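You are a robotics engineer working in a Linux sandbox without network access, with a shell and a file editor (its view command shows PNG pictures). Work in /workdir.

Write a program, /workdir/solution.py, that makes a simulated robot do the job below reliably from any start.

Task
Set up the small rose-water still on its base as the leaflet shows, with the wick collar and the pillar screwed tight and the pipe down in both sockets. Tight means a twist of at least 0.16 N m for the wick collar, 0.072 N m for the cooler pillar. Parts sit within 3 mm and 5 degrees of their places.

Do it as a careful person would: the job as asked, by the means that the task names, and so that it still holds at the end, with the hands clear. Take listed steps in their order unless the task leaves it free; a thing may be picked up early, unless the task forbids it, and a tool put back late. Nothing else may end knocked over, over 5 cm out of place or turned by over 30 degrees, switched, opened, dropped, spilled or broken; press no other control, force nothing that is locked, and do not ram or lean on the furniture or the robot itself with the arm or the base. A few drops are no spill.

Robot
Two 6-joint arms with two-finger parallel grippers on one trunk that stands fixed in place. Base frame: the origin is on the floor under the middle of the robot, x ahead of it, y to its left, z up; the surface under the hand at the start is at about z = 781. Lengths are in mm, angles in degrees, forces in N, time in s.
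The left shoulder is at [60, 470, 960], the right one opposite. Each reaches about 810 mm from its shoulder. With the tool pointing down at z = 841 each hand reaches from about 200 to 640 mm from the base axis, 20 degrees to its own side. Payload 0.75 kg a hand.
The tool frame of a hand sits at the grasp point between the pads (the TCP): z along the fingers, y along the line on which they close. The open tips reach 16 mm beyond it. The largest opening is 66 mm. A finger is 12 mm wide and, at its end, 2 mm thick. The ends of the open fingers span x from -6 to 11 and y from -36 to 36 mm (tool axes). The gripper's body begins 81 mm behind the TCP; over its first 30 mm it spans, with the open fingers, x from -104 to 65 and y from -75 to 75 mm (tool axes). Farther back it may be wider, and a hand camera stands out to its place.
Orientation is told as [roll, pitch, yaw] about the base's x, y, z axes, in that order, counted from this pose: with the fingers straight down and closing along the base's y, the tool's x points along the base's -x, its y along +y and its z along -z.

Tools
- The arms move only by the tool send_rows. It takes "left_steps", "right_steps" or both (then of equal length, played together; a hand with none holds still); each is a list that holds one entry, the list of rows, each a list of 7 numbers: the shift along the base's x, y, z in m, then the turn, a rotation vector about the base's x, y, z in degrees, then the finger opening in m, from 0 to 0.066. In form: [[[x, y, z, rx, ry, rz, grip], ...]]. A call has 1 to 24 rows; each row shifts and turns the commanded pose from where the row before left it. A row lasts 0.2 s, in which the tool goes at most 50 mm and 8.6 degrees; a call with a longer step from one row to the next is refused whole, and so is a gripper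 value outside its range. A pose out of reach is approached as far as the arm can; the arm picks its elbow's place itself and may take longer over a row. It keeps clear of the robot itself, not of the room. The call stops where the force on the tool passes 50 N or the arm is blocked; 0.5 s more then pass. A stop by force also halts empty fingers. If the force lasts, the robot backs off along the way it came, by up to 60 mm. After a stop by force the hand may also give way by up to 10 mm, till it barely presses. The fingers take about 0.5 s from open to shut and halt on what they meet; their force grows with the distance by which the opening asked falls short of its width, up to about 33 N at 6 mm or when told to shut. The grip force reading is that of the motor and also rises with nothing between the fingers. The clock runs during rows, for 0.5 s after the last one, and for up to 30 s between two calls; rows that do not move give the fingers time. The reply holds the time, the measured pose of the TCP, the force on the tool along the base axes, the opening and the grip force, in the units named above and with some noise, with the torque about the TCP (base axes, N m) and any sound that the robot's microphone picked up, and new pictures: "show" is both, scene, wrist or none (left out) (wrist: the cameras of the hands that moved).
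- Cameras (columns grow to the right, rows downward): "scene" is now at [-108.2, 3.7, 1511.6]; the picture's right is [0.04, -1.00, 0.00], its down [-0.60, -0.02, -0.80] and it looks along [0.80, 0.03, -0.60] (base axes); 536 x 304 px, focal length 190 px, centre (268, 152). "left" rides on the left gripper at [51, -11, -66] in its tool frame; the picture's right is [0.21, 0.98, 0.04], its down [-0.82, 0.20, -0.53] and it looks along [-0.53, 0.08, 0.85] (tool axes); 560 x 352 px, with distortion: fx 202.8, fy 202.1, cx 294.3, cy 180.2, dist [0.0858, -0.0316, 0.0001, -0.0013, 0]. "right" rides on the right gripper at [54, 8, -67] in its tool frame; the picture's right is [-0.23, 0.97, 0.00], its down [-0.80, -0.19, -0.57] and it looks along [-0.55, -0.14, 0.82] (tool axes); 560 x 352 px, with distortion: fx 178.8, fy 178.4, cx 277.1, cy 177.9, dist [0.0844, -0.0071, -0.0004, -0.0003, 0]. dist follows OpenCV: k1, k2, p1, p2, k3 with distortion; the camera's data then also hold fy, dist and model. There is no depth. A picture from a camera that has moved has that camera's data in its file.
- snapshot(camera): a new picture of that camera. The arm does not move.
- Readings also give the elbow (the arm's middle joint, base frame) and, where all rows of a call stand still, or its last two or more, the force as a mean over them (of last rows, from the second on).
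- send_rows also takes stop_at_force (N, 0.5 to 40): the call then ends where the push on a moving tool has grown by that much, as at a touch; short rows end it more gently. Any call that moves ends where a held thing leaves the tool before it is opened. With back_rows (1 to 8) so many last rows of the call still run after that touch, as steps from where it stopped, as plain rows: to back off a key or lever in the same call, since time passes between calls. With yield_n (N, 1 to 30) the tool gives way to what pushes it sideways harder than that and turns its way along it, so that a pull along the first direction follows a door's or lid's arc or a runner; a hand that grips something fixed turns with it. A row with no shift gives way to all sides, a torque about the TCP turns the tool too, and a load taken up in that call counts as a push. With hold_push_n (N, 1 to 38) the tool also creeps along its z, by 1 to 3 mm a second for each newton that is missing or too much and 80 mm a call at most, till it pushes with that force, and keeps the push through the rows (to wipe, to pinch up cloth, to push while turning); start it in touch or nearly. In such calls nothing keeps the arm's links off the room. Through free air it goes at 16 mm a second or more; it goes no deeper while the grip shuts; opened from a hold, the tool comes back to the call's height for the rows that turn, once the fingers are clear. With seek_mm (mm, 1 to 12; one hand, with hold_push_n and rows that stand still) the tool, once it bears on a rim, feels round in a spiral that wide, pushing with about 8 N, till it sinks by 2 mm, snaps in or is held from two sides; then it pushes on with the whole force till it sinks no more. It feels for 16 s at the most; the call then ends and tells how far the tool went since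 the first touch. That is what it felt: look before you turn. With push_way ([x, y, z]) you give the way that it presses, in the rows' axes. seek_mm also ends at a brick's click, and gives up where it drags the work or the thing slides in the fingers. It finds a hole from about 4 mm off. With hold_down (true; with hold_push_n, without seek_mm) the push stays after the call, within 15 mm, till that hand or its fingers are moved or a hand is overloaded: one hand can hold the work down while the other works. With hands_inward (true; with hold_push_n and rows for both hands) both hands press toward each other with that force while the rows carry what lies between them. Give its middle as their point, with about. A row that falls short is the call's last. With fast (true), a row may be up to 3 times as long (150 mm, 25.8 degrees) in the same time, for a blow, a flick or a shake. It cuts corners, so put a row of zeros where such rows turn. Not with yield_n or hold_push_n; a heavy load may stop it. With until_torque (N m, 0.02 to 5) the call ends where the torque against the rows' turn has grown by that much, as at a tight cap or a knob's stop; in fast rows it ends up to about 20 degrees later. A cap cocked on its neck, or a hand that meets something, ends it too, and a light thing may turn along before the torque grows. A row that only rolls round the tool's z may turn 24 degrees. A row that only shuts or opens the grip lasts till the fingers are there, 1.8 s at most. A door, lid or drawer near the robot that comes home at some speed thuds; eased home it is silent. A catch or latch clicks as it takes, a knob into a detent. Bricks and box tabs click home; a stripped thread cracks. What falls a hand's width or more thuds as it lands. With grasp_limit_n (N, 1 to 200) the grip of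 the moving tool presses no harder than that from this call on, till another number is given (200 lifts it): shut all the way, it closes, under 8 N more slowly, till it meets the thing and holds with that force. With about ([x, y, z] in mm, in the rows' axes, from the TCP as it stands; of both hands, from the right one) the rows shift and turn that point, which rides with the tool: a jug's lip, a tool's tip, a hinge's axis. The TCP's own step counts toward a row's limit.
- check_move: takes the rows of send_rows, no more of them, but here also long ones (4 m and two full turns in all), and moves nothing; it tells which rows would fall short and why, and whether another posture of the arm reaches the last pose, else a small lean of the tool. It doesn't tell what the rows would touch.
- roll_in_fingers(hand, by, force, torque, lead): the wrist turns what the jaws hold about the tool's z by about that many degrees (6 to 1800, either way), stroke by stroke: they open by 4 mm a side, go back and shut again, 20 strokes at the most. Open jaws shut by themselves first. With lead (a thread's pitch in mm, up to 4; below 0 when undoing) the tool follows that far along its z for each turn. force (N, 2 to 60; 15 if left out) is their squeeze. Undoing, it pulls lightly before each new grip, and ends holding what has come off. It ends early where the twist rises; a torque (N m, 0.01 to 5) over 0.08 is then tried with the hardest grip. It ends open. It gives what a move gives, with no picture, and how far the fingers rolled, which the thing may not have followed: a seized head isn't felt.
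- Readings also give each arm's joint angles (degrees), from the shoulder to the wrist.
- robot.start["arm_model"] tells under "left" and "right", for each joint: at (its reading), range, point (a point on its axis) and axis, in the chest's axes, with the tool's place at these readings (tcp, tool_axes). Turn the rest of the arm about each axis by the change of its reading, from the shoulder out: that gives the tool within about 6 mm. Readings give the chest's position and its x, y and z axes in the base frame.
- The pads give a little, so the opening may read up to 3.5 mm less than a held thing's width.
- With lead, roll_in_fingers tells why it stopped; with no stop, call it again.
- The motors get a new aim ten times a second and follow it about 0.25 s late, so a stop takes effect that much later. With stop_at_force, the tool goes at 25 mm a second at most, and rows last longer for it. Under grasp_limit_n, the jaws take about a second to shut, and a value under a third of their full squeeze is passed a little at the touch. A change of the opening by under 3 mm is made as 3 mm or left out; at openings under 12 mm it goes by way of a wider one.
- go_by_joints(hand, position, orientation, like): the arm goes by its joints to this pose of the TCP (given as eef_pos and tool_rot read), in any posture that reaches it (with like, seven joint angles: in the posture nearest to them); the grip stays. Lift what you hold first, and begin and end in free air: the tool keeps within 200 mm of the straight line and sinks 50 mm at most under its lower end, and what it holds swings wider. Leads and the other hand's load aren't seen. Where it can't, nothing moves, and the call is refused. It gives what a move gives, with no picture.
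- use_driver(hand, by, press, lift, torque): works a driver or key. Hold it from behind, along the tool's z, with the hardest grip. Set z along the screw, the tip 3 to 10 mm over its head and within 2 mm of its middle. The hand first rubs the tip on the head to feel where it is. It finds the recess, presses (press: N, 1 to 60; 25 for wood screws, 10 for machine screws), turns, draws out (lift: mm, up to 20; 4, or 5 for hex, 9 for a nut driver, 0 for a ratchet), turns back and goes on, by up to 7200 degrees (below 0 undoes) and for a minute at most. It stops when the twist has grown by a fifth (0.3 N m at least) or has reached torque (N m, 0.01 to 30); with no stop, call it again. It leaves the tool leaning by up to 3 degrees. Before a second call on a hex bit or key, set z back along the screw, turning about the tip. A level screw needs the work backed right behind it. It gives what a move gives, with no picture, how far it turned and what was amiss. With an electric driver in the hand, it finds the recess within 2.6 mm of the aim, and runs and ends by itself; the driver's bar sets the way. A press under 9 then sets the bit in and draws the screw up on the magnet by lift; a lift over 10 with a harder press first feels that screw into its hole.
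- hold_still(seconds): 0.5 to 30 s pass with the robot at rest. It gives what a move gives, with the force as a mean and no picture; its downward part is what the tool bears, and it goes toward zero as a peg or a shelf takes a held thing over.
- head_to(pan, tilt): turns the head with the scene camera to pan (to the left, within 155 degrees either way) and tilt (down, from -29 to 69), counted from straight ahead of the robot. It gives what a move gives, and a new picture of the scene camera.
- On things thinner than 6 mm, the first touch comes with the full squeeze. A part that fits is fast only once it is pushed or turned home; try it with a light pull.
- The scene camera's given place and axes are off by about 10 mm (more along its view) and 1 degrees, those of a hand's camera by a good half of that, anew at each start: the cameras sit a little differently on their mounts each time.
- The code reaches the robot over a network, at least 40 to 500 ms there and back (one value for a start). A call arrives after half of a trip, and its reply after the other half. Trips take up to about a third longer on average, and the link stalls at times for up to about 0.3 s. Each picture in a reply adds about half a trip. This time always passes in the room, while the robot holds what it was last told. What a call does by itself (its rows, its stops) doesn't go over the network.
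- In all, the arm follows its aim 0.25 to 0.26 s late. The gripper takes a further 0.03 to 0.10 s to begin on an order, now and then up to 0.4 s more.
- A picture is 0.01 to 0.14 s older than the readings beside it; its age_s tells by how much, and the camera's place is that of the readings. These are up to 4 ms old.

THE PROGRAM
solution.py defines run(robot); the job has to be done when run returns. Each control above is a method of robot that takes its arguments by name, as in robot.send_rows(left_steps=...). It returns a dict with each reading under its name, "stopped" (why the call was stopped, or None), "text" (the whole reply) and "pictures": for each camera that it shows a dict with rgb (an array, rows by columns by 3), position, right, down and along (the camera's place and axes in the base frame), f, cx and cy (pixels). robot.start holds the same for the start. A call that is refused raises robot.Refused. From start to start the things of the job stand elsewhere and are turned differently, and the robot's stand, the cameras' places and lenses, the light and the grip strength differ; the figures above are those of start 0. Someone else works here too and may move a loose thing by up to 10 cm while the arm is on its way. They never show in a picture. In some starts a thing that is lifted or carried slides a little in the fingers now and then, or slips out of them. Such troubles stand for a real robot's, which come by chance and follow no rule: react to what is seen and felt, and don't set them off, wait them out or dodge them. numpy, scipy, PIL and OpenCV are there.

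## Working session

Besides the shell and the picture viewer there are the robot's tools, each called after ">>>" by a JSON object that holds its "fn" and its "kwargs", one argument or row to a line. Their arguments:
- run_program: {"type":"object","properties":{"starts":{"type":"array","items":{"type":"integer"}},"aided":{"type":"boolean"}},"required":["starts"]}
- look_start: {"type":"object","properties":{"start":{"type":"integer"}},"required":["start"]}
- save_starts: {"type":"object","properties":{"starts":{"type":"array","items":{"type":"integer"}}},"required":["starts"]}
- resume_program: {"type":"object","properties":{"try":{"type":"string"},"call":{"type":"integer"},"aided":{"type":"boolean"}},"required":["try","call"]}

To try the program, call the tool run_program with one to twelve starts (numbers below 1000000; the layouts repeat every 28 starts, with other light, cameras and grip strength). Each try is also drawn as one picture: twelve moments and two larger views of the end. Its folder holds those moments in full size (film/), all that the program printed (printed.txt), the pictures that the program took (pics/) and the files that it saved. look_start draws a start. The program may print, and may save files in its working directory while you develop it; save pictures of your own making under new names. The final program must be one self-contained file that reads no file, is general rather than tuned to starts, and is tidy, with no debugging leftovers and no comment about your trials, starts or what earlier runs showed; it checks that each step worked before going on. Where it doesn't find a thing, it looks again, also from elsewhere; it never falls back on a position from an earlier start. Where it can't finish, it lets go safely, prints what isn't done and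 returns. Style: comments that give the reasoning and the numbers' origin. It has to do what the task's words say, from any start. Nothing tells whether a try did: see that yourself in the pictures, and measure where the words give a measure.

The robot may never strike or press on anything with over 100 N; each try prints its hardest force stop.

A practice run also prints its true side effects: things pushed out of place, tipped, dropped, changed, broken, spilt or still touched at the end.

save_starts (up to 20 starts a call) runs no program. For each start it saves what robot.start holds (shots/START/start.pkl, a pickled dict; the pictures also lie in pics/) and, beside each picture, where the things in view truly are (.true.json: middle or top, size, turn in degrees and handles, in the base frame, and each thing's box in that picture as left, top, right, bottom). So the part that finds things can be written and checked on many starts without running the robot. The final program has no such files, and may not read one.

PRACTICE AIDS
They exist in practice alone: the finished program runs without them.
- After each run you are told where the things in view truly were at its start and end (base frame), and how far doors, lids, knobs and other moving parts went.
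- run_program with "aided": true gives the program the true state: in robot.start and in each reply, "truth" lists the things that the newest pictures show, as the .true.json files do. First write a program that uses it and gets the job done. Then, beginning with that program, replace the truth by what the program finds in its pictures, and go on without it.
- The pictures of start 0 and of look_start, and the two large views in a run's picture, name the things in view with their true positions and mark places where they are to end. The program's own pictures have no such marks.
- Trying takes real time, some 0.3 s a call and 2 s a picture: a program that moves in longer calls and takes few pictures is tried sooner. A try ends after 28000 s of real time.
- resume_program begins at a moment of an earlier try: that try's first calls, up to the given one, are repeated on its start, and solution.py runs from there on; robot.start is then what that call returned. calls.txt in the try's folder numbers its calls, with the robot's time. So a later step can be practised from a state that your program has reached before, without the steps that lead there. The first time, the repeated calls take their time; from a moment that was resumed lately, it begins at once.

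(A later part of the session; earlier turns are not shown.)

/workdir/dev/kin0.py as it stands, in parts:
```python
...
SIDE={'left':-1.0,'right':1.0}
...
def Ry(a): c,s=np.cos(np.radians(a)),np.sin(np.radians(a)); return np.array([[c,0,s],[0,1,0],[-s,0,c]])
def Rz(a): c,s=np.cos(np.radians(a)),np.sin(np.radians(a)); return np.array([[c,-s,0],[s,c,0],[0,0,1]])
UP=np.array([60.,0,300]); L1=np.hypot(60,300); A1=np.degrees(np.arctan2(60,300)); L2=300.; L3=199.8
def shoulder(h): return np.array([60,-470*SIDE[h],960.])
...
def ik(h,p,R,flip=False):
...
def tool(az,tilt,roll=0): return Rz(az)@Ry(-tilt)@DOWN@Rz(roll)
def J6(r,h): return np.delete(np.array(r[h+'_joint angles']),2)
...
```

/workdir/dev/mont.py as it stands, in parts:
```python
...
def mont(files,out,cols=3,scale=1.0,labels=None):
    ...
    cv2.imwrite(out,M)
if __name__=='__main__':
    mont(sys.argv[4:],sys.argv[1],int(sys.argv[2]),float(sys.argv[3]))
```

```bash
cd /workdir && cat > dev/cam0.py <<'EOF'
import numpy as np, cv2
class Cam:
    def __init__(s,pic):
        s.rgb=pic['rgb']; s.p=np.array(pic['position'],float)
        R=np.array([pic['right'],pic['down'],pic['along']]).T
        u,_,v=np.linalg.svd(R); s.R=u@v
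        s.f=np.array([pic['f'],pic.get('fy',pic['f'])]); s.c=np.array([pic['cx'],pic['cy']])
        s.d=np.array(pic.get('dist',np.zeros(5)),float)
    def pix(s,X):
        z=np.maximum(X[...,2],1e-3); x=X[...,0]/z; y=X[...,1]/z; r2=np.minimum(x*x+y*y,3.6)
        k1,k2,p1,p2,k3=s.d; g=1+r2*(k1+r2*(k2+r2*k3))
        return np.stack([x*g+2*p1*x*y+p2*(r2+2*x*x),y*g+p1*(r2+2*y*y)+2*p2*x*y],-1)*s.f+s.c
    def proj(s,P): return s.pix((P-s.p)@s.R)
    def norm(s,uv):
        t=(np.array(uv,float)-s.c)/s.f; x=t.copy()
        for _ in range(30):
            x=x+.8*(t-(s.pix(np.concatenate([x,np.ones_like(x[...,:1])],-1))-s.c)/s.f)
        return np.concatenate([x,np.ones_like(x[...,:1])],-1)
    def ortho(s,z,x0,x1,y0,y1,res=1):
        X,Y=np.meshgrid(np.arange(x1,x0,-res),np.arange(y1,y0,-res),indexing='ij')
        uv=s.proj(np.stack([X,Y,X*0+z],-1).astype(float)).astype(np.float32)
        return cv2.remap(s.rgb,uv[...,0],uv[...,1],cv2.INTER_CUBIC),uv
EOF
python3 - <<'EOF'
import sys; sys.path.insert(0,'/workdir/dev')
from kin0 import *; from cam0 import *; from mont import mont
L=pickle.load(open(f'/workdir/runs/006_start1/log.pkl','rb'))
ims=[];lab=[]
for i in [5,10,16,22,30,36,50,56,62,68,72,75]:
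    r=L[i]; c=r.get('hand','scene')
    if c not in r['pictures']: continue
    C=Cam(r['pictures'][c]); o=C.ortho(803,250,750,-350,300)[0][...,::-1].copy()
    t=[t for t in L[5]['truth'] if t['name']=='still base'][0]
    P=np.array([[1,1],[1,-1],[-1,-1],[-1,1]])*np.array(t['size'][:2])/2@Rz(t['yaw'])[:2,:2].T+t['centre'][:2]
    cv2.polylines(o,[np.int32(np.c_[300-P[:,1],750-P[:,0]])],True,(0,255,0))
    ims.append(o);lab.append(f'{i} {c}')
mont(ims,'dev/m1.png',4,.75,lab)
for c,p in L[0]['pictures'].items(): print(c,{k:v for k,v in p.items() if k!='rgb'})
EOF
```

```text
scene {'position': array([-121.9,    6. , 1488.7]), 'right': array([ 0.0692, -0.9976,  0.    ]), 'down': array([-0.7773, -0.0539, -0.6268]), 'along': array([ 0.6253,  0.0434, -0.7792]), 'f': 201.2, 'cx': 268.0, 'cy': 152.0, 'age_s': 0.024}
right {'position': array([ 255.5, -173.1, 1165.2]), 'right': array([ 2.628e-01,  9.648e-01, -8.000e-04]), 'down': array([ 0.7518, -0.2043,  0.6268]), 'along': array([ 0.6047, -0.1653, -0.7792]), 'f': 170.0, 'cx': 281.3, 'cy': 172.3, 'fy': 169.8, 'dist': array([ 0.0764, -0.0125, -0.0016, -0.0006,  0.    ]), 'model': 'radial', 'age_s': 0.033}
left {'position': array([ 296.8,   48.3, 1104.4]), 'right': array([-0.2736,  0.9602, -0.0576]), 'down': array([0.8119, 0.2627, 0.5213]), 'along': array([ 0.5156,  0.0959, -0.8514]), 'f': 187.7, 'cx': 274.0, 'cy': 179.6, 'fy': 187.9, 'dist': array([ 0.0353, -0.0111, -0.0008,  0.0007,  0.    ]), 'model': 'radial', 'age_s': 0.046}
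```

View /workdir/dev/m1.png

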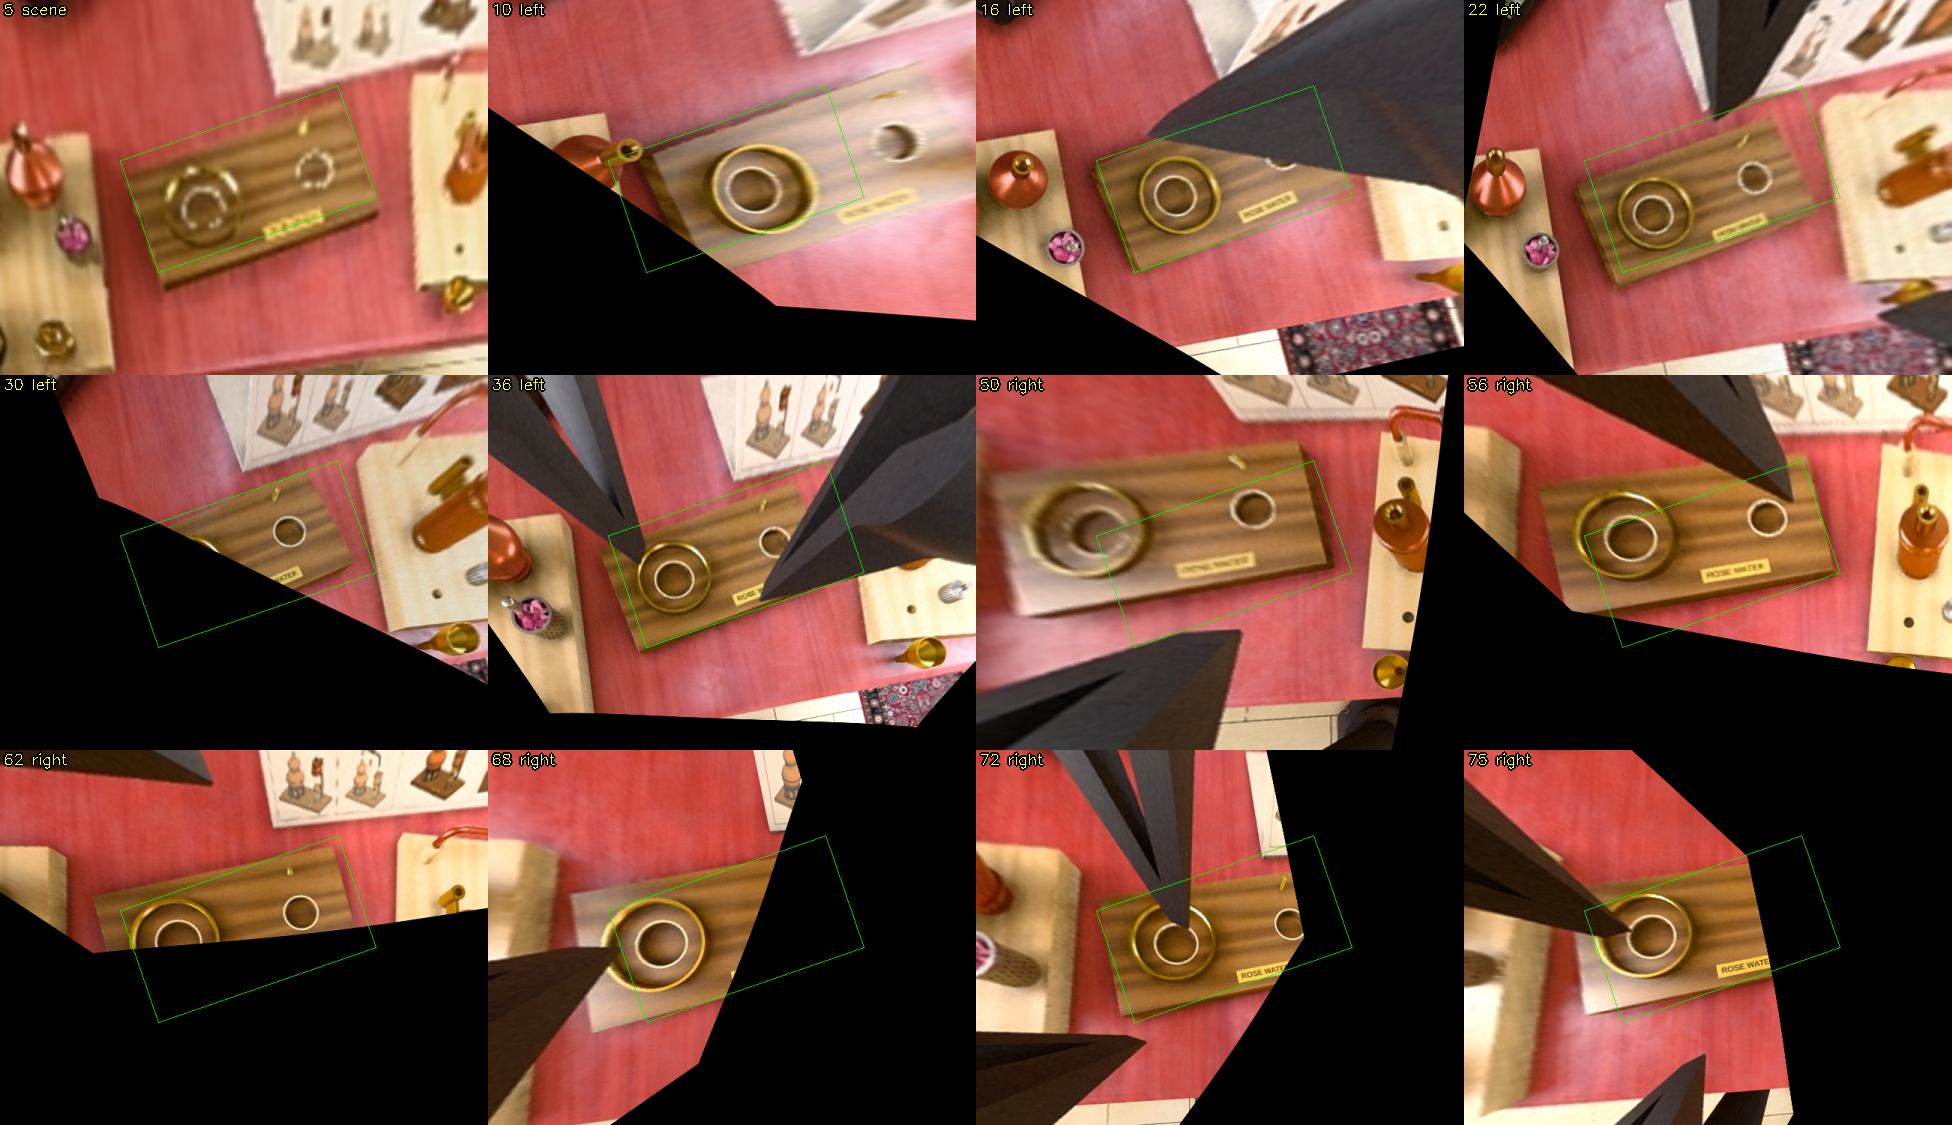

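```bash
cd /workdir && cat > dev/sfm0.py <<'EOF'
import sys; sys.path.insert(0,'/workdir/dev')
from kin0 import *; from cam0 import *
import scipy.sparse as sp
def feats(C,mask):
    # stereographic re-projection
    k=C.f[0]*3.6
    u,v=np.meshgrid(np.arange(-.62,.62,1/k),np.arange(-.46,.46,1/k))
    def ray(u,v): return np.stack([2*u,2*v,1-u*u-v*v],-1)/(1+u*u+v*v)[...,None]
    uv=C.pix(ray(u,v)).astype(np.float32)
    g=cv2.cvtColor(C.rgb,cv2.COLOR_RGB2GRAY)
    im=cv2.remap(g,uv[...,0],uv[...,1],cv2.INTER_CUBIC,borderMode=cv2.BORDER_REPLICATE)
    m=cv2.erode(cv2.remap(mask,uv[...,0],uv[...,1],cv2.INTER_NEAREST),np.ones((9,9)))
    kp,de=cv2.SIFT_create(2500,contrastThreshold=.015,enable_precise_upscale=True).detectAndCompute(im,m)
    p=np.array([a.pt for a in kp])/k-[.62,.46]
    de=np.sqrt(de/de.sum(1,keepdims=True))
    return ray(p[:,0],p[:,1]),de
def match(A,Bv):
    S=A.de@Bv.de.T
    a=A.ray@A.R.T; b=Bv.ray@Bv.R.T; t=Bv.p-A.p; bl=np.linalg.norm(t)
    if bl>150:
        n=np.cross(t/bl,a); S[np.abs(n@b.T)>.25]=0
    else: S[a@b.T<.7]=0
    j=S.argmax(1); i=np.arange(len(j)); best=S[i,j]; mut=S.argmax(0)[j]==i
    S[i,j]=0; sec=S.max(1)
    ok=mut&((1-best)<.62*(1-sec))&(best>.9)
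    i,j=i[ok],j[ok]
    if len(i)<20: return None
    x=A.ray[i,:2]/A.ray[i,2:]; y=Bv.ray[j,:2]/Bv.ray[j,2:]
    E,inl=cv2.findEssentialMat(x,y,np.eye(3),cv2.USAC_ACCURATE,.999,.005)
    if E is None or inl.sum()<18: return None
    R1,R2,_=cv2.decomposeEssentialMat(E[:3]); Rn=Bv.R.T@A.R
    if min(Ro.from_matrix(R@Rn.T).magnitude() for R in(R1,R2))>.3: return None
    inl=inl[:,0]>0
    return i[inl],j[inl]
def skew(v):
    K=np.zeros(v.shape[:-1]+(3,3)); K[...,0,1]=-v[...,2];K[...,0,2]=v[...,1];K[...,1,2]=-v[...,0]
    return K-np.swapaxes(K,-1,-2)
def sfm(V):
    off=np.cumsum([0]+[len(v.ray) for v in V]); E=[]
    for a in range(len(V)):
        for b in range(a):
            m=match(V[a],V[b])
            if m: E.append(np.c_[m[0]+off[a],m[1]+off[b]])
    E=np.vstack(E); N=off[-1]
    _,lab=sp.csgraph.connected_components(sp.coo_matrix((np.ones(len(E)),E.T),(N,N)),False)
    vi=np.repeat(np.arange(len(V)),np.diff(off)); ray=np.vstack([v.ray for v in V])
    ok=np.bincount(lab)[lab]>=3
    vi,ray=vi[ok],ray[ok]; _,pi=np.unique(lab[ok],return_inverse=True); n=pi.max()+1; m=len(V)
    P=np.array([v.p for v in V]); R=np.array([v.R for v in V]); P0,R0=P.copy(),R.copy()
    d=np.einsum('nij,nj->ni',R[vi],ray)
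    M=np.eye(3)-d[:,:,None]*d[:,None]*.995; A=np.zeros((n,3,3)); b=np.zeros((n,3))
    np.add.at(A,pi,M); np.add.at(b,pi,np.einsum('nij,nj->ni',M,P[vi]+700*d)); X=np.linalg.solve(A,b[...,None])[...,0]
    for it in range(45):
        D=X[pi]-P[vi]; l=np.linalg.norm(D,axis=1); u=D/l[:,None]; d=np.einsum('nij,nj->ni',R[vi],ray)
        r=u-d; e=np.linalg.norm(r,axis=1); sg=max(.0015,.08*.8**it); w=1/(1+(e/sg)**2)/sg**2
        Jx=(np.eye(3)-u[:,:,None]*u[:,None])/l[:,None,None]; Jc=np.concatenate([-Jx,skew(d)],2)
        Hx=np.zeros((n,3,3)); np.add.at(Hx,pi,w[:,None,None]*(Jx@Jx)+np.eye(3)*(10/l**2)[:,None,None]); gx=np.zeros((n,3)); np.add.at(gx,pi,w[:,None]*np.einsum('nij,ni->nj',Jx,r))
        Hc=np.zeros((m,6,6)); np.add.at(Hc,vi,w[:,None,None]*(Jc.transpose(0,2,1)@Jc)); gc=np.zeros((m,6)); np.add.at(gc,vi,w[:,None]*np.einsum('nij,ni->nj',Jc,r))
        pw=np.r_[[1/15**2]*3,[1/.05**2]*3]; Hc+=np.diag(pw); gc+=pw*np.c_[P-P0,Ro.from_matrix(R@R0.transpose(0,2,1)).as_rotvec()]
        Wb=w[:,None,None]*(Jc.transpose(0,2,1)@Jx)
        I=(vi[:,None,None]*6+np.arange(6)[:,None])+0*np.arange(3); J=pi[:,None,None]*3+np.arange(3)+0*np.arange(6)[:,None]
        W=sp.csr_matrix((Wb.ravel(),(I.ravel(),J.ravel())),(6*m,3*n))
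        Hi=sp.bsr_matrix((np.linalg.inv(Hx),np.arange(n),np.arange(n+1))).tocsr()
        Y=W@Hi; S=sp.block_diag(list(Hc)).toarray()-(Y@W.T).toarray()
        dc=-np.linalg.solve(S,gc.ravel()-Y@gx.ravel()); dx=-Hi@(gx.ravel()+W.T@dc)
        dc=dc.reshape(m,6); P+=dc[:,:3]; R=Ro.from_rotvec(dc[:,3:]).as_matrix()@R; X+=dx.reshape(n,3)
    print('pts',n,'obs',len(e),'median',np.median(e),'inl',(e<.004).mean())
    for k,v in enumerate(V):
        v.pt,v.Rt=P[k],R[k]; v.n=((vi==k)&(e<.004)).sum(); v.sd=np.sqrt(np.diag(np.linalg.inv(S[6*k:6*k+6,6*k:6*k+6]))); v.info=S[6*k:6*k+6,6*k:6*k+6]
    return X,pi,vi,ray,e
if __name__=='__main__':
    d=sys.argv[1]; L=pickle.load(open(d+'/log.pkl','rb')); V=[]
    for i,r in enumerate(L):
        for c,p in r['pictures'].items():
            if c=='scene' and 'hand' in r: continue
            if c!='scene' and (r.get('hand',c)!=c or r[c+'_finger_gap']<64): continue
            C=Cam(p); C.name=c; C.i=i; C.r={k:v for k,v in r.items() if k!='pictures'}; V.append(C)
    masks={}
    for c in ('left','right','scene'):
        ims=[v.rgb.max(2) for v in V if v.name==c]
        if not ims: continue
        m=(np.percentile(ims,85,axis=0)>150).astype(np.uint8)*255
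        masks[c]=cv2.erode(m,np.ones((5,5))) if c!='scene' else m*0+255
        cv2.imwrite(f'{d}/mask_{c}.png',masks[c])
    for v in V: v.ray,v.de=feats(v,masks[v.name])
    out=sfm(V)
    for v in V: del v.de
    pickle.dump((V,out),open(d+'/sfm.pkl','wb'))
EOF
export OMP_NUM_THREADS=1 OPENBLAS_NUM_THREADS=1; (time python3 dev/sfm0.py runs/006_start1) 2>&1 & python3 dev/sfm0.py runs/006_start7; wait
python3 - <<'EOF'
import sys; sys.path.insert(0,'/workdir/dev')
from kin0 import *; from cam0 import *
np.set_printoptions(linewidth=200,suppress=True,precision=1)
V,_=pickle.load(open('/workdir/runs/006_start1/sfm.pkl','rb'))
for v in V[:7]+V[7::4]: print(v.name,v.i,v.n,v.pt-v.p,Ro.from_matrix(v.Rt@v.R.T).as_rotvec(degrees=True),v.sd[:3])
EOF
```

```text
pts 7318 obs 58473 median 0.001375560069750713 inl 0.6918406786038
pts 6931 obs 55023 median 0.0014002117242914978 inl 0.6890027806553624

real	1m48.627s
user	1m39.424s
sys	0m8.423s
scene 0 554 [42.1 -2.2 -3. ] [ 1.7  1.7 -1. ] [0.3 0.3 0.3]
right 0 859 [ 1.3 14.5 -4.8] [-2.2  0.1  3.6] [0.1 0.1 0.1]
left 0 173 [-13.4  -8.4  13.7] [-0.7 -0.9 -3.9] [0.2 0.3 0.3]
scene 5 752 [41.8 -1.9 -3.8] [ 1.7  1.6 -1. ] [0.3 0.3 0.3]
scene 6 721 [41.2 -1.3 -2.8] [ 1.3  1.4 -1. ] [0.3 0.3 0.3]
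scene 7 595 [43.6 -2.4 -3. ] [ 2.   2.  -0.9] [0.3 0.4 0.3]
scene 8 592 [44.8 -2.9 -5.5] [ 1.7  1.6 -0.7] [0.3 0.3 0.3]
left 9 414 [ -0.4 -14.9  17.5] [ 4.5 -1.1 -2.5] [0.2 0.2 0.2]
left 13 130 [ -8.6 -20.6  10.2] [ 2.7 -1.4 -3.4] [0.4 0.3 0.4]
left 17 403 [  0.2 -15.4  17.6] [ 2.  -1.7 -4.1] [0.2 0.2 0.2]
left 21 420 [  0.1 -15.1  16.2] [ 0.8 -1.4 -4.1] [0.2 0.2 0.2]
left 25 411 [-15.5 -11.7   8.8] [ 0.6 -1.7 -3.8] [0.1 0.2 0.2]
left 29 674 [-24.4  -6.3  11.1] [ 0.8 -1.3 -4.8] [0.1 0.1 0.1]
left 33 674 [-13.2  -3.1  17.6] [-0.9 -1.  -4.5] [0.1 0.1 0.2]
left 37 814 [-17.9  -0.5  18.3] [-0.2 -2.  -4.6] [0.1 0.1 0.1]
left 45 955 [-17.7   0.4  10.8] [ 0.3 -2.3 -3.9] [0.1 0.1 0.1]
right 50 625 [-11.3  21.9  -5.9] [-4.8 -0.1  4.3] [0.2 0.1 0.2]
right 54 443 [-8.8 19.9 -6.7] [-3.7  0.8  3.8] [0.2 0.1 0.2]
right 58 590 [-5.8 14.5 -9.9] [-2.7  0.8  3.3] [0.2 0.1 0.2]
right 62 628 [-12.2  11.2  -5.2] [-3.9  0.4  2.8] [0.1 0.1 0.1]
right 66 598 [-1.5 16.4  4.5] [-3.7 -0.9  4.2] [0.1 0.2 0.1]
right 70 238 [-20.9   8.6   0.9] [-3.6 -2.3  4.2] [0.2 0.3 0.2]
right 74 246 [-11.8  10.    3.8] [-2.5 -1.6  5.3] [0.2 0.1 0.2]
right 78 776 [-9.1  9.5 -0.3] [-3.9 -2.1  3.8] [0.1 0.1 0.1]
```

```bash
cd /workdir && cat > dev/fitkin.py <<'EOF'
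import sys; sys.path.insert(0,'/workdir/dev')
from kin0 import *; from cam0 import *
from scipy.optimize import least_squares
np.set_printoptions(linewidth=200,suppress=True,precision=2)
def chain(h,q,dl=np.zeros(3)):
    s=SIDE[h]; o=shoulder(h)
    R1=Rz(s*q[0]);R2=R1@Ry(q[1]); e=o+R2@UP*(1+dl[0]/306); R3=R2@Ry(q[2]); w=e+R3[:,2]*(L2+dl[1])
    R4=R3@Rz(s*q[3]);R5=R4@Ry(q[4]);R6=R5@Rz(s*q[5]); t=w+R6[:,2]*L3
    ax=[s*R1[:,2],R2[:,1],R3[:,1],s*R4[:,2],R5[:,1],s*R6[:,2]]; pt=[o,o,e,w,w,w]
    ms=[(1,.79,o+R2@[20,0,226]),(2,.32,e+R3[:,2]*105),(3,.41,e+R3[:,2]*251),(4,.11,w+R6[:,2]*47),(5,.55,w+R6@[10,0,115])]
    tau=np.array([sum(m*9.81*np.cross(c-pt[j],[0,0,-1])@ax[j] for k,m,c in ms if k>=j)/1000 for j in range(6)])
    return t,R6,tau,ax,pt
def fit(V,use,verbose=False):
    V=[v for v in V if v.name!='scene' and v.n>120]
    for v in V:
        h=v.name; v.q=J6(v.r,h); v.tp,v.tR,v.tau,v.ax,v.apt=chain(h,v.q)
        v.xp=(v.p-v.tp)@v.tR; v.xR=v.tR.T@v.R
        qc=ik(h,*v.r['cmd'][h]); v.lag=qc-v.q
    for h in SIDE:
        m=np.median([v.lag for v in V if v.name==h],0)
        for v in V:
            if v.name==h: v.lag=np.tanh((v.lag-m)/.15)
    sz=dict(off=6,eye=6,gain=6,sag=6,sgn=6,lag=6,len=2,mount=6,sin=12); pri=dict(off=[5]*6,eye=[6,6,6,.6,.6,.6],gain=[5]*6,sag=[3]*6,sgn=[1]*6,lag=[1]*6,len=[5]*2,mount=[10,10,10,2,2,2],sin=[2]*12)
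    def unpack(x):
        k=7;P={}
        for h in SIDE:
            P[h]={}
            for n in sz:
                if n in use: P[h][n]=x[k:k+sz[n]];k+=sz[n]
                else: P[h][n]=np.zeros(sz[n])
        return P
    def res(x,raw=False):
        P=unpack(x); G=Ro.from_rotvec(x[3:6],degrees=True).as_matrix(); out=[]; c=np.array([400,0,1000])
        for v in V:
            p=P[v.name]; q=v.q+p['off']+p['gain']*(v.q-[30,20,60,0,70,0])/100+p['sag']*v.tau+p['sgn']*np.tanh(v.tau/.03)+p['lag']*v.lag+p['sin'][:6]*np.sin(np.radians(v.q))+p['sin'][6:]*np.cos(np.radians(v.q))
            t,R=chain2(v.name,q,p['len'])
            M=Ro.from_rotvec(p['mount'][3:],degrees=True).as_matrix(); o=shoulder(v.name); t=M@(t-o)+o+p['mount'][:3]; R=M@R
            cp=t+R@(v.xp+p['eye'][:3]); cR=R@Ro.from_rotvec(p['eye'][3:],degrees=True).as_matrix()@v.xR
            out.append(np.r_[G@(v.pt-c)*(1+x[6]/100)+c+x[:3]-cp,Ro.from_matrix(G@v.Rt@cR.T).as_rotvec(degrees=True)])
        out=np.array(out)
        if raw: return out
        return np.r_[(out/[1,1,1,.15,.15,.15]).ravel(),np.concatenate([P[h][n]/pri[n] for h in SIDE for n in use])]
    x=least_squares(res,np.zeros(7+2*sum(sz[n] for n in use)),method='lm',max_nfev=8*(7+2*sum(sz[n] for n in use))).x
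    r=res(x,True); P=unpack(x)
    print(use,'rms',r.std(0),'gauge',x[:7])
    if verbose:
        for h in SIDE:
            for n in use: print('   ',h,n,P[h][n])
    return V,r,x
def chain2(h,q,dl):
    s=SIDE[h]
    R=Rz(s*q[0])@Ry(q[1]); p=shoulder(h)+R@UP*(1+dl[0]/306)
    R=R@Ry(q[2]); p=p+R[:,2]*(L2+dl[1])
    R=R@Rz(s*q[3])@Ry(q[4])@Rz(s*q[5])
    return p+R[:,2]*L3,R
if __name__=='__main__':
    V,_=pickle.load(open(sys.argv[1]+'/sfm.pkl','rb'))
    for u in sys.argv[2:]: fit(V,u.split(','),True)
EOF
export OMP_NUM_THREADS=1 OPENBLAS_NUM_THREADS=1; for s in 1 7; do python3 dev/fitkin.py runs/006_start$s off,eye off,eye,sag off,eye,gain,sag,sgn,lag,mount > /tmp/o$s & done; wait; cat /tmp/o1 /tmp/o7
```

```text
['off', 'eye'] rms [0.71 0.63 0.58 0.09 0.09 0.05] gauge [17.13 -6.33 -8.72 -0.84 -2.4   0.19  6.33]
    left off [ 1.33  0.25 -0.56 -2.09 -3.03 -2.66]
    left eye [ 7.03 -2.77 -7.58  0.07  0.17  0.02]
    right off [ 0.58  0.41 -0.49 -4.06  0.26 -3.77]
    right eye [ 2.44  5.64  4.49  0.35  0.48 -0.12]
['off', 'eye', 'sag'] rms [0.65 0.61 0.58 0.08 0.07 0.05] gauge [16.66 -6.65 -8.81 -0.86 -2.39  0.15  6.34]
    left off [ 1.38  0.08 -2.08 -2.08 -2.9  -2.64]
    left eye [ 6.84 -2.71 -7.17  0.07  0.13  0.02]
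    left sag [ 0.    0.02  0.46  0.33 -0.74 -1.37]
    right off [ 0.59  0.16 -0.32 -4.07  0.24 -3.72]
    right eye [ 2.49  5.65  4.37  0.37  0.46 -0.12]
    right sag [ 0.    0.03 -0.01  0.15 -0.01 -0.46]
['off', 'eye', 'gain', 'sag', 'sgn', 'lag', 'mount'] rms [0.3  0.28 0.32 0.03 0.03 0.04] gauge [16.2  -6.18 -5.93 -1.02 -2.62  0.05  5.83]
    left off [ 1.16 -0.24 -1.06 -2.15 -3.07 -2.79]
    left eye [ 7.39 -1.39 -7.61  0.05 -0.05  0.03]
    left gain [ 0.03  0.18  0.01  0.08  0.08 -0.02]
    left sag [ 0.   -0.01  0.26  0.06 -0.13 -0.03]
    left sgn [ 0.   -0.01 -0.04  0.01 -0.01 -0.02]
    left lag [-0.  0.  0. -0.  0.  0.]
    left mount [-0.2  -2.86  0.63  0.04  0.23 -0.19]
    right off [ 0.35  0.34 -0.16 -3.89  0.35 -3.8 ]
    right eye [ 1.79  5.51  2.13  0.29  0.44 -0.09]
    right gain [ 0.05  0.57 -0.19 -0.5  -0.06  0.01]
    right sag [ 0.   -0.07  0.01 -0.72 -0.06 -0.03]
    right sgn [ 0.    0.01 -0.01  0.02 -0.01  0.01]
    right lag [-0.   -0.01 -0.01 -0.01 -0.01 -0.01]
    right mount [ 0.2   2.86 -0.63 -0.45 -0.23  0.06]
['off', 'eye'] rms [0.38 0.36 0.36 0.07 0.05 0.04] gauge [17.17  1.89 -8.47 -0.54 -0.23  0.68  7.64]
    left off [-1.19 -0.21  0.31  2.89 -0.56  1.34]
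    left eye [ 2.27  4.37 -9.27 -0.23 -0.51 -0.07]
    right off [ 0.42 -0.06 -0.12 -0.67 -0.98  0.92]
    right eye [ 0.68 -1.41 -1.81  0.47 -0.38  0.03]
['off', 'eye', 'sag'] rms [0.37 0.35 0.36 0.06 0.05 0.04] gauge [17.17  1.8  -8.37 -0.54 -0.22  0.67  7.64]
    left off [-1.19 -0.16  0.34  2.89 -0.57  1.34]
    left eye [ 2.31  4.37 -9.41 -0.23 -0.47 -0.07]
    left sag [ 0.   -0.   -0.01 -0.33 -0.07 -0.03]
    right off [ 0.41 -0.07 -0.01 -0.66 -0.96  0.92]
    right eye [ 0.63 -1.39 -1.95  0.47 -0.39  0.03]
    right sag [ 0.    0.   -0.03  0.14 -0.09 -0.35]
['off', 'eye', 'gain', 'sag', 'sgn', 'lag', 'mount'] rms [0.2  0.23 0.3  0.02 0.03 0.03] gauge [17.15  1.38 -8.94 -0.6  -0.17  0.67  7.82]
    left off [-0.97  0.19 -0.19  2.91 -0.64  1.41]
    left eye [ 2.34  3.91 -7.94 -0.23 -0.4  -0.06]
    left gain [ 0.02  0.16 -0.03 -0.07  0.12 -0.01]
    left sag [ 0.   -0.01  0.15 -0.01 -0.11 -0.02]
    left sgn [ 0.    0.01 -0.01 -0.    0.02 -0.04]
    left lag [-0.   -0.01  0.    0.    0.01 -0.01]
    left mount [ 0.33  1.01  0.64 -0.26 -0.27  0.16]
    right off [ 0.38  0.13 -0.4  -0.73 -0.83  0.96]
    right eye [ 0.61 -1.38 -2.59  0.5  -0.39  0.03]
    right gain [ 0.1   0.46 -0.02 -0.23 -0.02 -0.04]
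    right sag [ 0.   -0.05  0.03 -0.53 -0.22 -0.02]
    right sgn [ 0.    0.01 -0.02  0.03  0.01 -0.02]
    right lag [ 0.    0.   -0.01 -0.01  0.02 -0.01]
    right mount [-0.33 -1.01 -0.64 -0.16  0.27  0.06]
```

```bash
cd /workdir && export OMP_NUM_THREADS=1 OPENBLAS_NUM_THREADS=1; for s in 1 7; do python3 dev/fitkin.py runs/006_start$s off,eye,mount off,eye,mount,sag off,eye,mount,sag,len  > /tmp/o$s & done; wait; cat /tmp/o1 /tmp/o7 | grep -v -E "  (left|right) eye"
python3 - <<'EOF'
import sys; sys.path.insert(0,'/workdir/dev')
from kin0 import *; from cam0 import *; from mont import mont
L=pickle.load(open(f'/workdir/runs/006_start7/log.pkl','rb'))
ims=[]
for r in L:
    h=r.get('hand')
    if h and r[h+'_finger_gap']<40 and r['pictures']: ims.append(r['pictures'][h]['rgb'][::-1,::-1,::-1].copy()); print(h,r[h+'_finger_gap'],r[h+'_grip_force'])
mont(ims,'dev/m1.png',3,1.1)
EOF
```

```text
['off', 'eye', 'mount'] rms [0.3  0.31 0.35 0.04 0.03 0.04] gauge [16.31 -6.   -6.32 -1.02 -2.6   0.06  5.85]
    left off [ 1.15 -0.29 -0.18 -2.14 -3.15 -2.8 ]
    left mount [-0.19 -2.65  0.63  0.05  0.24 -0.18]
    right off [ 0.36 -0.02 -0.25 -3.88  0.33 -3.79]
    right mount [ 0.19  2.65 -0.63 -0.46 -0.24  0.06]
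['off', 'eye', 'mount', 'sag'] rms [0.3  0.3  0.34 0.03 0.03 0.04] gauge [16.31 -6.08 -6.19 -1.03 -2.61  0.05  5.87]
    left off [ 1.16 -0.33 -0.98 -2.16 -3.1  -2.79]
    left mount [-0.19 -2.64  0.68  0.01  0.23 -0.19]
    left sag [ 0.    0.01  0.23  0.05 -0.26 -0.  ]
    right off [ 0.36 -0.05 -0.03 -3.9   0.34 -3.79]
    right mount [ 0.19  2.64 -0.68 -0.46 -0.23  0.06]
    right sag [ 0.    0.   -0.07 -0.1  -0.04 -0.38]
['off', 'eye', 'mount', 'sag', 'len'] rms [0.29 0.28 0.32 0.03 0.03 0.04] gauge [16.69 -6.49 -6.36 -1.01 -2.63  0.04  5.91]
    left off [ 1.16 -0.42 -0.85 -2.15 -3.1  -2.79]
    left mount [-0.2  -2.59  0.51  0.06  0.23 -0.19]
    left sag [ 0.    0.01  0.21  0.01 -0.24  0.05]
    left len [0.13 0.69]
    right off [ 0.33 -0.11 -0.04 -3.93  0.34 -3.81]
    right mount [ 0.2   2.59 -0.51 -0.39 -0.23  0.05]
    right sag [ 0.    0.01 -0.05 -0.1  -0.08 -0.43]
    right len [-0.67  0.4 ]
['off', 'eye', 'mount'] rms [0.22 0.25 0.31 0.03 0.04 0.04] gauge [17.24  1.39 -9.45 -0.59 -0.15  0.66  7.82]
    left off [-0.97  0.13  0.31  2.92 -0.65  1.4 ]
    left mount [ 0.33  1.07  0.5  -0.23 -0.24  0.16]
    right off [ 0.39 -0.12 -0.26 -0.72 -0.93  0.97]
    right mount [-0.33 -1.07 -0.5  -0.1   0.24  0.06]
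['off', 'eye', 'mount', 'sag'] rms [0.22 0.24 0.3  0.03 0.03 0.04] gauge [17.2   1.38 -9.15 -0.6  -0.16  0.66  7.82]
    left off [-0.97  0.1   0.02  2.91 -0.62  1.41]
    left mount [ 0.33  1.05  0.58 -0.25 -0.26  0.15]
    left sag [ 0.    0.01  0.09  0.04 -0.17 -0.63]
    right off [ 0.4  -0.16 -0.12 -0.74 -0.91  0.98]
    right mount [-0.33 -1.05 -0.58 -0.13  0.26  0.06]
    right sag [ 0.    0.   -0.05 -0.2  -0.13 -0.25]
['off', 'eye', 'mount', 'sag', 'len'] rms [0.22 0.23 0.29 0.02 0.03 0.03] gauge [17.63  1.1  -9.3  -0.61 -0.17  0.64  7.9 ]
    left off [-0.96 -0.02  0.16  2.91 -0.63  1.4 ]
    left mount [ 0.32  1.36  0.55 -0.25 -0.25  0.15]
    left sag [ 0.    0.01  0.07  0.01 -0.17 -0.63]
    left len [-0.13  0.97]
    right off [ 0.37 -0.16 -0.13 -0.75 -0.91  0.97]
    right mount [-0.32 -1.36 -0.55 -0.12  0.25  0.06]
    right sag [ 0.    0.   -0.04 -0.19 -0.15 -0.28]
    right len [-0.02  0.19]
left 29.9 0.0
left 15.1 0.1
left 0.0 23.1
right 29.9 0.0
right 15.1 0.1
right 0.0 24.0
```

View /workdir/dev/m1.png

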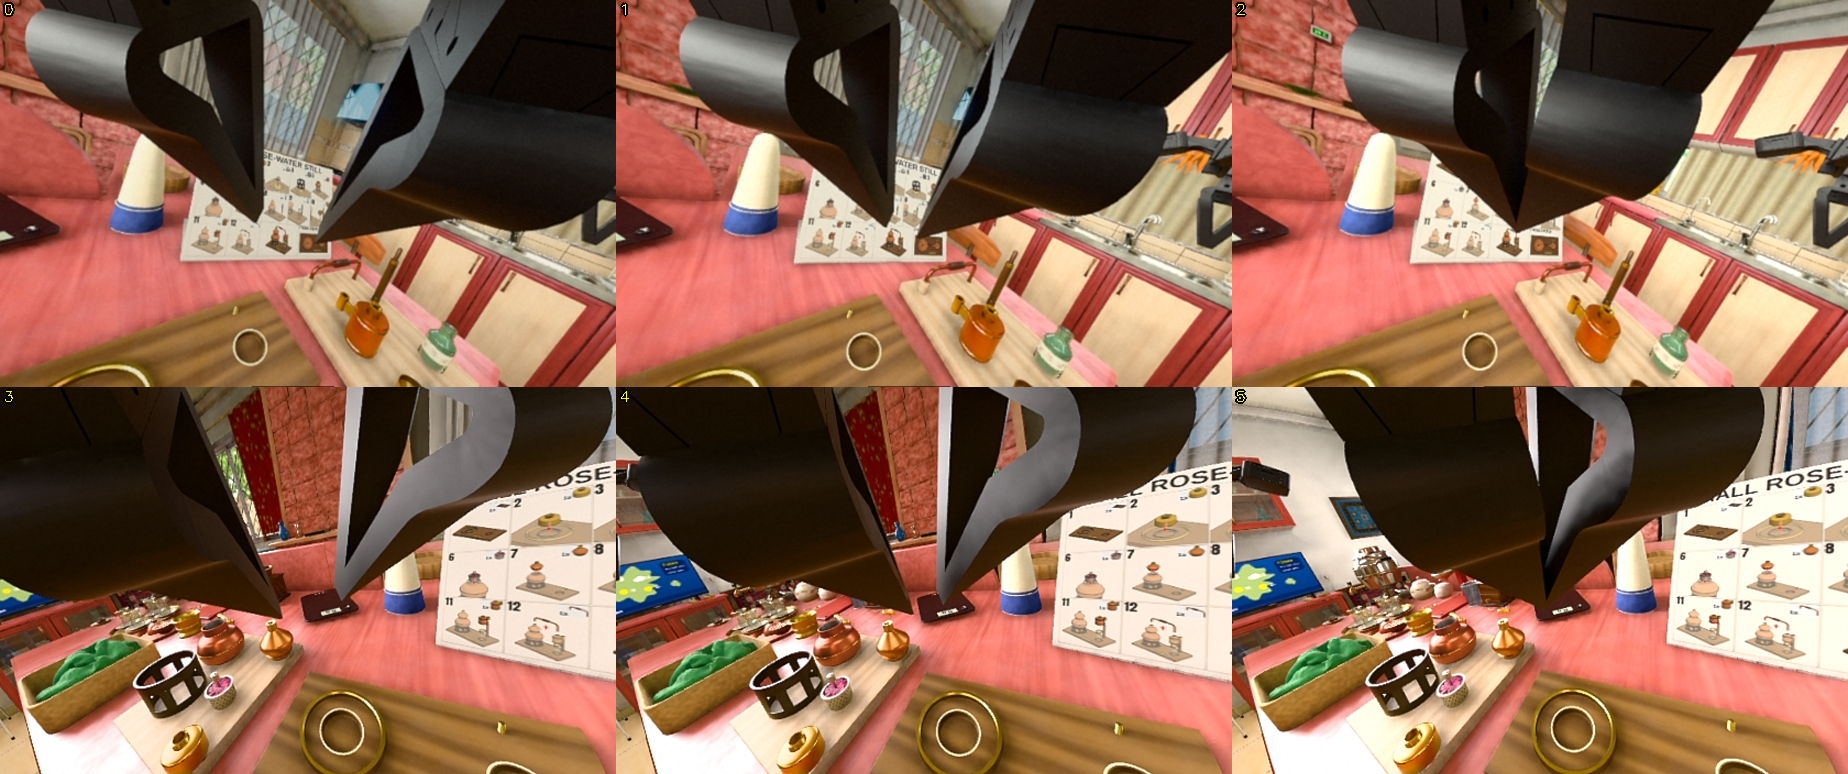

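```bash
cd /workdir
mkdir -p src && cat > src/a_kinematics.py <<'EOF'
import cv2
import numpy as np
from scipy import ndimage, sparse
from scipy.sparse.csgraph import connected_components
from scipy.spatial.transform import Rotation

# ======================================================================================
# Geometry and the arms' kinematics (mm and degrees throughout)
# ======================================================================================

HANDS = ("left", "right")
MIRROR = {"left": -1.0, "right": 1.0}     # joints 1, 4 and 6 of the left arm count the other way
UP = np.array([0.0, 0.0, 1.0])
TOOL_DOWN = np.diag([-1.0, 1.0, -1.0])    # the tool's axes at roll = pitch = yaw = 0
# Link sizes as robot.start["arm_model"] gives them; the upper arm has a 60 mm dog-leg.
UPPER_ARM = np.array([60.0, 0.0, 300.0])
FOREARM = 300.0
WRIST_TO_TCP = 199.8


def norm(v):
    return np.linalg.norm(v, axis=-1)


def unit(v):
    return v / np.maximum(norm(v), 1e-9)[..., None]


def wrap(angle):
    return (angle + 180.0) % 360.0 - 180.0


def heading(v):
    return np.degrees(np.arctan2(v[..., 1], v[..., 0]))


def angle_between(a, b):
    return np.degrees(np.arccos(np.clip((unit(a) * unit(b)).sum(-1), -1, 1)))


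def about(axis, angle):
    """Rotation matrices about the coordinate axis 0, 1 or 2."""
    a = np.radians(np.asarray(angle, float))
    i, j = (axis + 1) % 3, (axis + 2) % 3
    rot = np.zeros(a.shape + (3, 3))
    rot[..., axis, axis] = 1
    rot[..., i, i] = rot[..., j, j] = np.cos(a)
    rot[..., j, i] = np.sin(a)
    rot[..., i, j] = -np.sin(a)
    return rot


def turn(vector):
    return Rotation.from_rotvec(np.array(vector, float), degrees=True).as_matrix()


def turn_vector(rot):
    return Rotation.from_matrix(np.array(rot)).as_rotvec(degrees=True)


def pose(pos=(0, 0, 0), rot=np.eye(3)):
    """4 x 4 transforms; positions and rotations may both come in batches."""
    pos = np.asarray(pos, float)
    out = np.zeros(np.broadcast_shapes(pos.shape[:-1], rot.shape[:-2]) + (4, 4))
    out[..., :3, :3], out[..., :3, 3], out[..., 3, 3] = rot, pos, 1
    return out


def inverse(frame):
    return np.linalg.inv(frame)


def moved(frame, shift):
    return pose(shift) @ frame


def transform(frame, points):
    return points @ np.swapaxes(frame[..., :3, :3], -1, -2) + frame[..., None, :3, 3]


def shoulder(hand):
    return np.array([60.0, -470.0 * MIRROR[hand], 960.0])


def forward(hand, q):
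    """Elbow, wrist and tool pose of the ideal arm."""
    q, m = np.asarray(q, float), MIRROR[hand]
    rot = about(2, m * q[..., 0]) @ about(1, q[..., 1])
    elbow = shoulder(hand) + rot @ UPPER_ARM
    rot = rot @ about(1, q[..., 2])
    wrist = elbow + FOREARM * rot[..., 2]
    rot = rot @ about(2, m * q[..., 3]) @ about(1, q[..., 4]) @ about(2, m * q[..., 5])
    return elbow, wrist, pose(wrist + WRIST_TO_TCP * rot[..., 2], rot)


def backward(hand, tool):
    """Joint angles of the ideal arm (elbow up, wrist bent forward); NaN where out of reach."""
    m, upper = MIRROR[hand], norm(UPPER_ARM)
    w = tool[..., :3, 3] - WRIST_TO_TCP * tool[..., :3, 2] - shoulder(hand)
    cosine = (norm(w) ** 2 - upper ** 2 - FOREARM ** 2) / (2 * upper * FOREARM)
    bend = np.arccos(np.where(np.abs(cosine) <= 1, cosine, np.nan))
    dog_leg = np.arctan2(UPPER_ARM[0], UPPER_ARM[2])
    q1 = heading(w)
    q2 = np.degrees(np.arctan2(norm(w[..., :2]), w[..., 2]) - dog_leg
                    - np.arctan2(FOREARM * np.sin(bend), upper + FOREARM * np.cos(bend)))
    q3 = np.degrees(bend + dog_leg)
    rest = np.swapaxes(about(2, q1) @ about(1, q2 + q3), -1, -2) @ tool[..., :3, :3]
    q4 = heading(rest[..., 2])
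    q5 = np.degrees(np.arccos(np.clip(rest[..., 2, 2], -1, 1)))
    q6 = np.degrees(np.arctan2(rest[..., 2, 1], -rest[..., 2, 0]))
    return np.stack([m * q1, q2, q3, m * q4, q5, m * q6], -1)
EOF
cat > dev/design.py <<'EOF'
exec(open('/workdir/src/a_kinematics.py').read())
np.set_printoptions(linewidth=200,suppress=True,precision=2)
rng=np.random.default_rng(0); h='right'; N=60000
p=np.c_[rng.uniform(260,560,N),-rng.uniform(130,540,N),rng.uniform(1010,1130,N)]
az=heading(p-shoulder(h))
T=pose(p,about(2,az+rng.uniform(-90,90,N))@about(1,-rng.uniform(-25,55,N))@TOOL_DOWN@about(2,rng.uniform(-130,130,N)))
q=backward(h,T); ok=((q>[-20,-40,22,-75,25,-120])&(q<[70,60,130,75,116,120])).all(1)
box=np.array([[x,y,z] for x in(-104,65) for y in(-75,75) for z in(-81,-111)]+[[65,0,-50],[0,36,16],[0,-36,16],[0,0,-240]])
B=transform(T,box); ok&=(B[...,2].min(1)>995)&(B[...,1].max(1)<-45)&(B[...,0].max(1)<620)
q,T=q[ok][:2500],T[ok][:2500]; print(len(q))
EYE=pose([52,0,-66],np.array([[0,1,0],[-.84,0,-.54],[-.54,0,.84]]).T); u,_,v=np.linalg.svd(EYE[:3,:3]); EYE[:3,:3]=u@v
def cam(x,q,eye=True):
    S=pose(shoulder(h)); M=S@pose(x[12:15],turn(x[15:18]))@inverse(S)
    t=M@forward(h,q+x[:6])[2]
    if eye: t=t@pose(x[6:9])@EYE@pose(rot=turn(x[9:12]))
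    t[...,:3,3]*=1+x[18]/100
    return t
def jac(q,eye):
    x=np.zeros(19);c0=cam(x,q,eye);J=[]
    for k in range(19):
        y=x.copy();y[k]=.01;c=cam(y,q,eye); J.append(np.c_[c[:,:3,3]-c0[:,:3,3],turn_vector(c[:,:3,:3]@c0[:,:3,:3].transpose(0,2,1))]/.01)
    return np.stack(J,-1),c0
J,C=jac(q,True); J=J/np.array([.4]*3+[.05]*3)[:,None]; H=J.transpose(0,2,1)@J
H0=np.diag(1/np.array([1,.5,.5,3,3,3,5,5,5,.4,.4,.4,100,100,100,10,10,10,10])**2)
M=3000; pw=np.c_[rng.uniform(330,660,M),-rng.uniform(-80,500,M),rng.uniform(820,1000,M)]
qw=backward(h,pose(pw,about(2,heading(pw-shoulder(h))+rng.uniform(-30,30,M))@about(1,-rng.uniform(0,60,M))@TOOL_DOWN)); qw=qw[((qw>[-20,-40,18,-90,15,-120])&(qw<[70,68,130,90,120,120])).all(1)][:200]
Jw=jac(qw,False)[0][:,:3]; Wm=(Jw.transpose(0,2,1)@Jw).mean(0)
G=np.array([[x,-y,830] for x in range(290,740,50) for y in range(-50,560,50)],float)
X=transform(inverse(C),G); xn=X[...,:2]/np.maximum(X[...,2:],1)
vis=(abs(xn[...,0])<1.25)&(xn[...,1]>-.8)&((xn[...,1]<0)|((abs(xn[...,0])<.3)&(xn[...,1]<.8)))
cov=vis*np.minimum(1,(300/norm(X))**2)
def cost(S):
    e=np.sqrt(np.trace(np.linalg.solve(H0+H[S].sum(0),Wm))); c=cov[S].sum(0)
    path=np.maximum(norm(np.diff(T[S][:,:3,3],axis=0))/45,norm(turn_vector(T[S][1:,:3,:3]@T[S][:-1,:3,:3].transpose(0,2,1)))/8).sum()*.2
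    return e+2*np.mean(1/(.3+c))+path*.01,e,c.min(),c.mean(),path
S=list(rng.choice(len(q),11)); b=cost(S)
for it in range(60000):
    S2=list(S); i=rng.integers(11)
    if rng.random()<.85: S2[i]=rng.integers(len(q))
    else: j=rng.integers(11); i,j=min(i,j),max(i,j); S2[i:j+1]=S2[i:j+1][::-1]
    c=cost(S2)
    if c[0]<b[0]-.01*(1-it/60000)*np.log(rng.random()): S,b=S2,c
print(b)
for s in S: print(np.round(q[s]).astype(int).tolist(),T[s][:3,3].round(),C[s][:3,2])
EOF
OMP_NUM_THREADS=1 python3 dev/design.py
```

```text
2500
(np.float64(1.0419243064694559), np.float64(0.46874423271092064), np.float64(1.8018286636363952), np.float64(4.15485783458431), np.float64(8.344889288167566))
[39, 24, 55, 18, 108, 85] [ 370. -144. 1082.] [ 0.15 -0.21 -0.97]
[4, -26, 121, 36, 70, 49] [ 328. -340. 1074.] [ 0.54  0.1  -0.83]
[-12, -21, 129, 52, 67, 20] [ 356. -382. 1039.] [ 0.66  0.22 -0.72]
[68, -24, 126, -38, 69, 116] [ 267. -267. 1041.] [ 0.85 -0.34 -0.39]
[63, 10, 96, -50, 73, 91] [ 382. -158. 1028.] [ 0.95 -0.26 -0.17]
[64, -8, 97, -17, 83, 36] [ 260. -183. 1079.] [ 0.71  0.26 -0.65]
[58, -2, 101, -27, 63, 30] [ 349. -168. 1046.] [ 0.81  0.36 -0.47]
[35, 40, 30, -3, 111, -19] [ 490. -182. 1053.] [ 0.34  0.39 -0.86]
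[-3, 27, 58, -1, 111, -94] [ 493. -494. 1039.] [-0.23  0.54 -0.81]
[-6, 26, 56, 0, 103, -98] [ 522. -518. 1045.] [-0.1   0.55 -0.83]
[-18, 0, 100, 20, 68, -104] [ 459. -531. 1019.] [ 0.32  0.72 -0.62]
```

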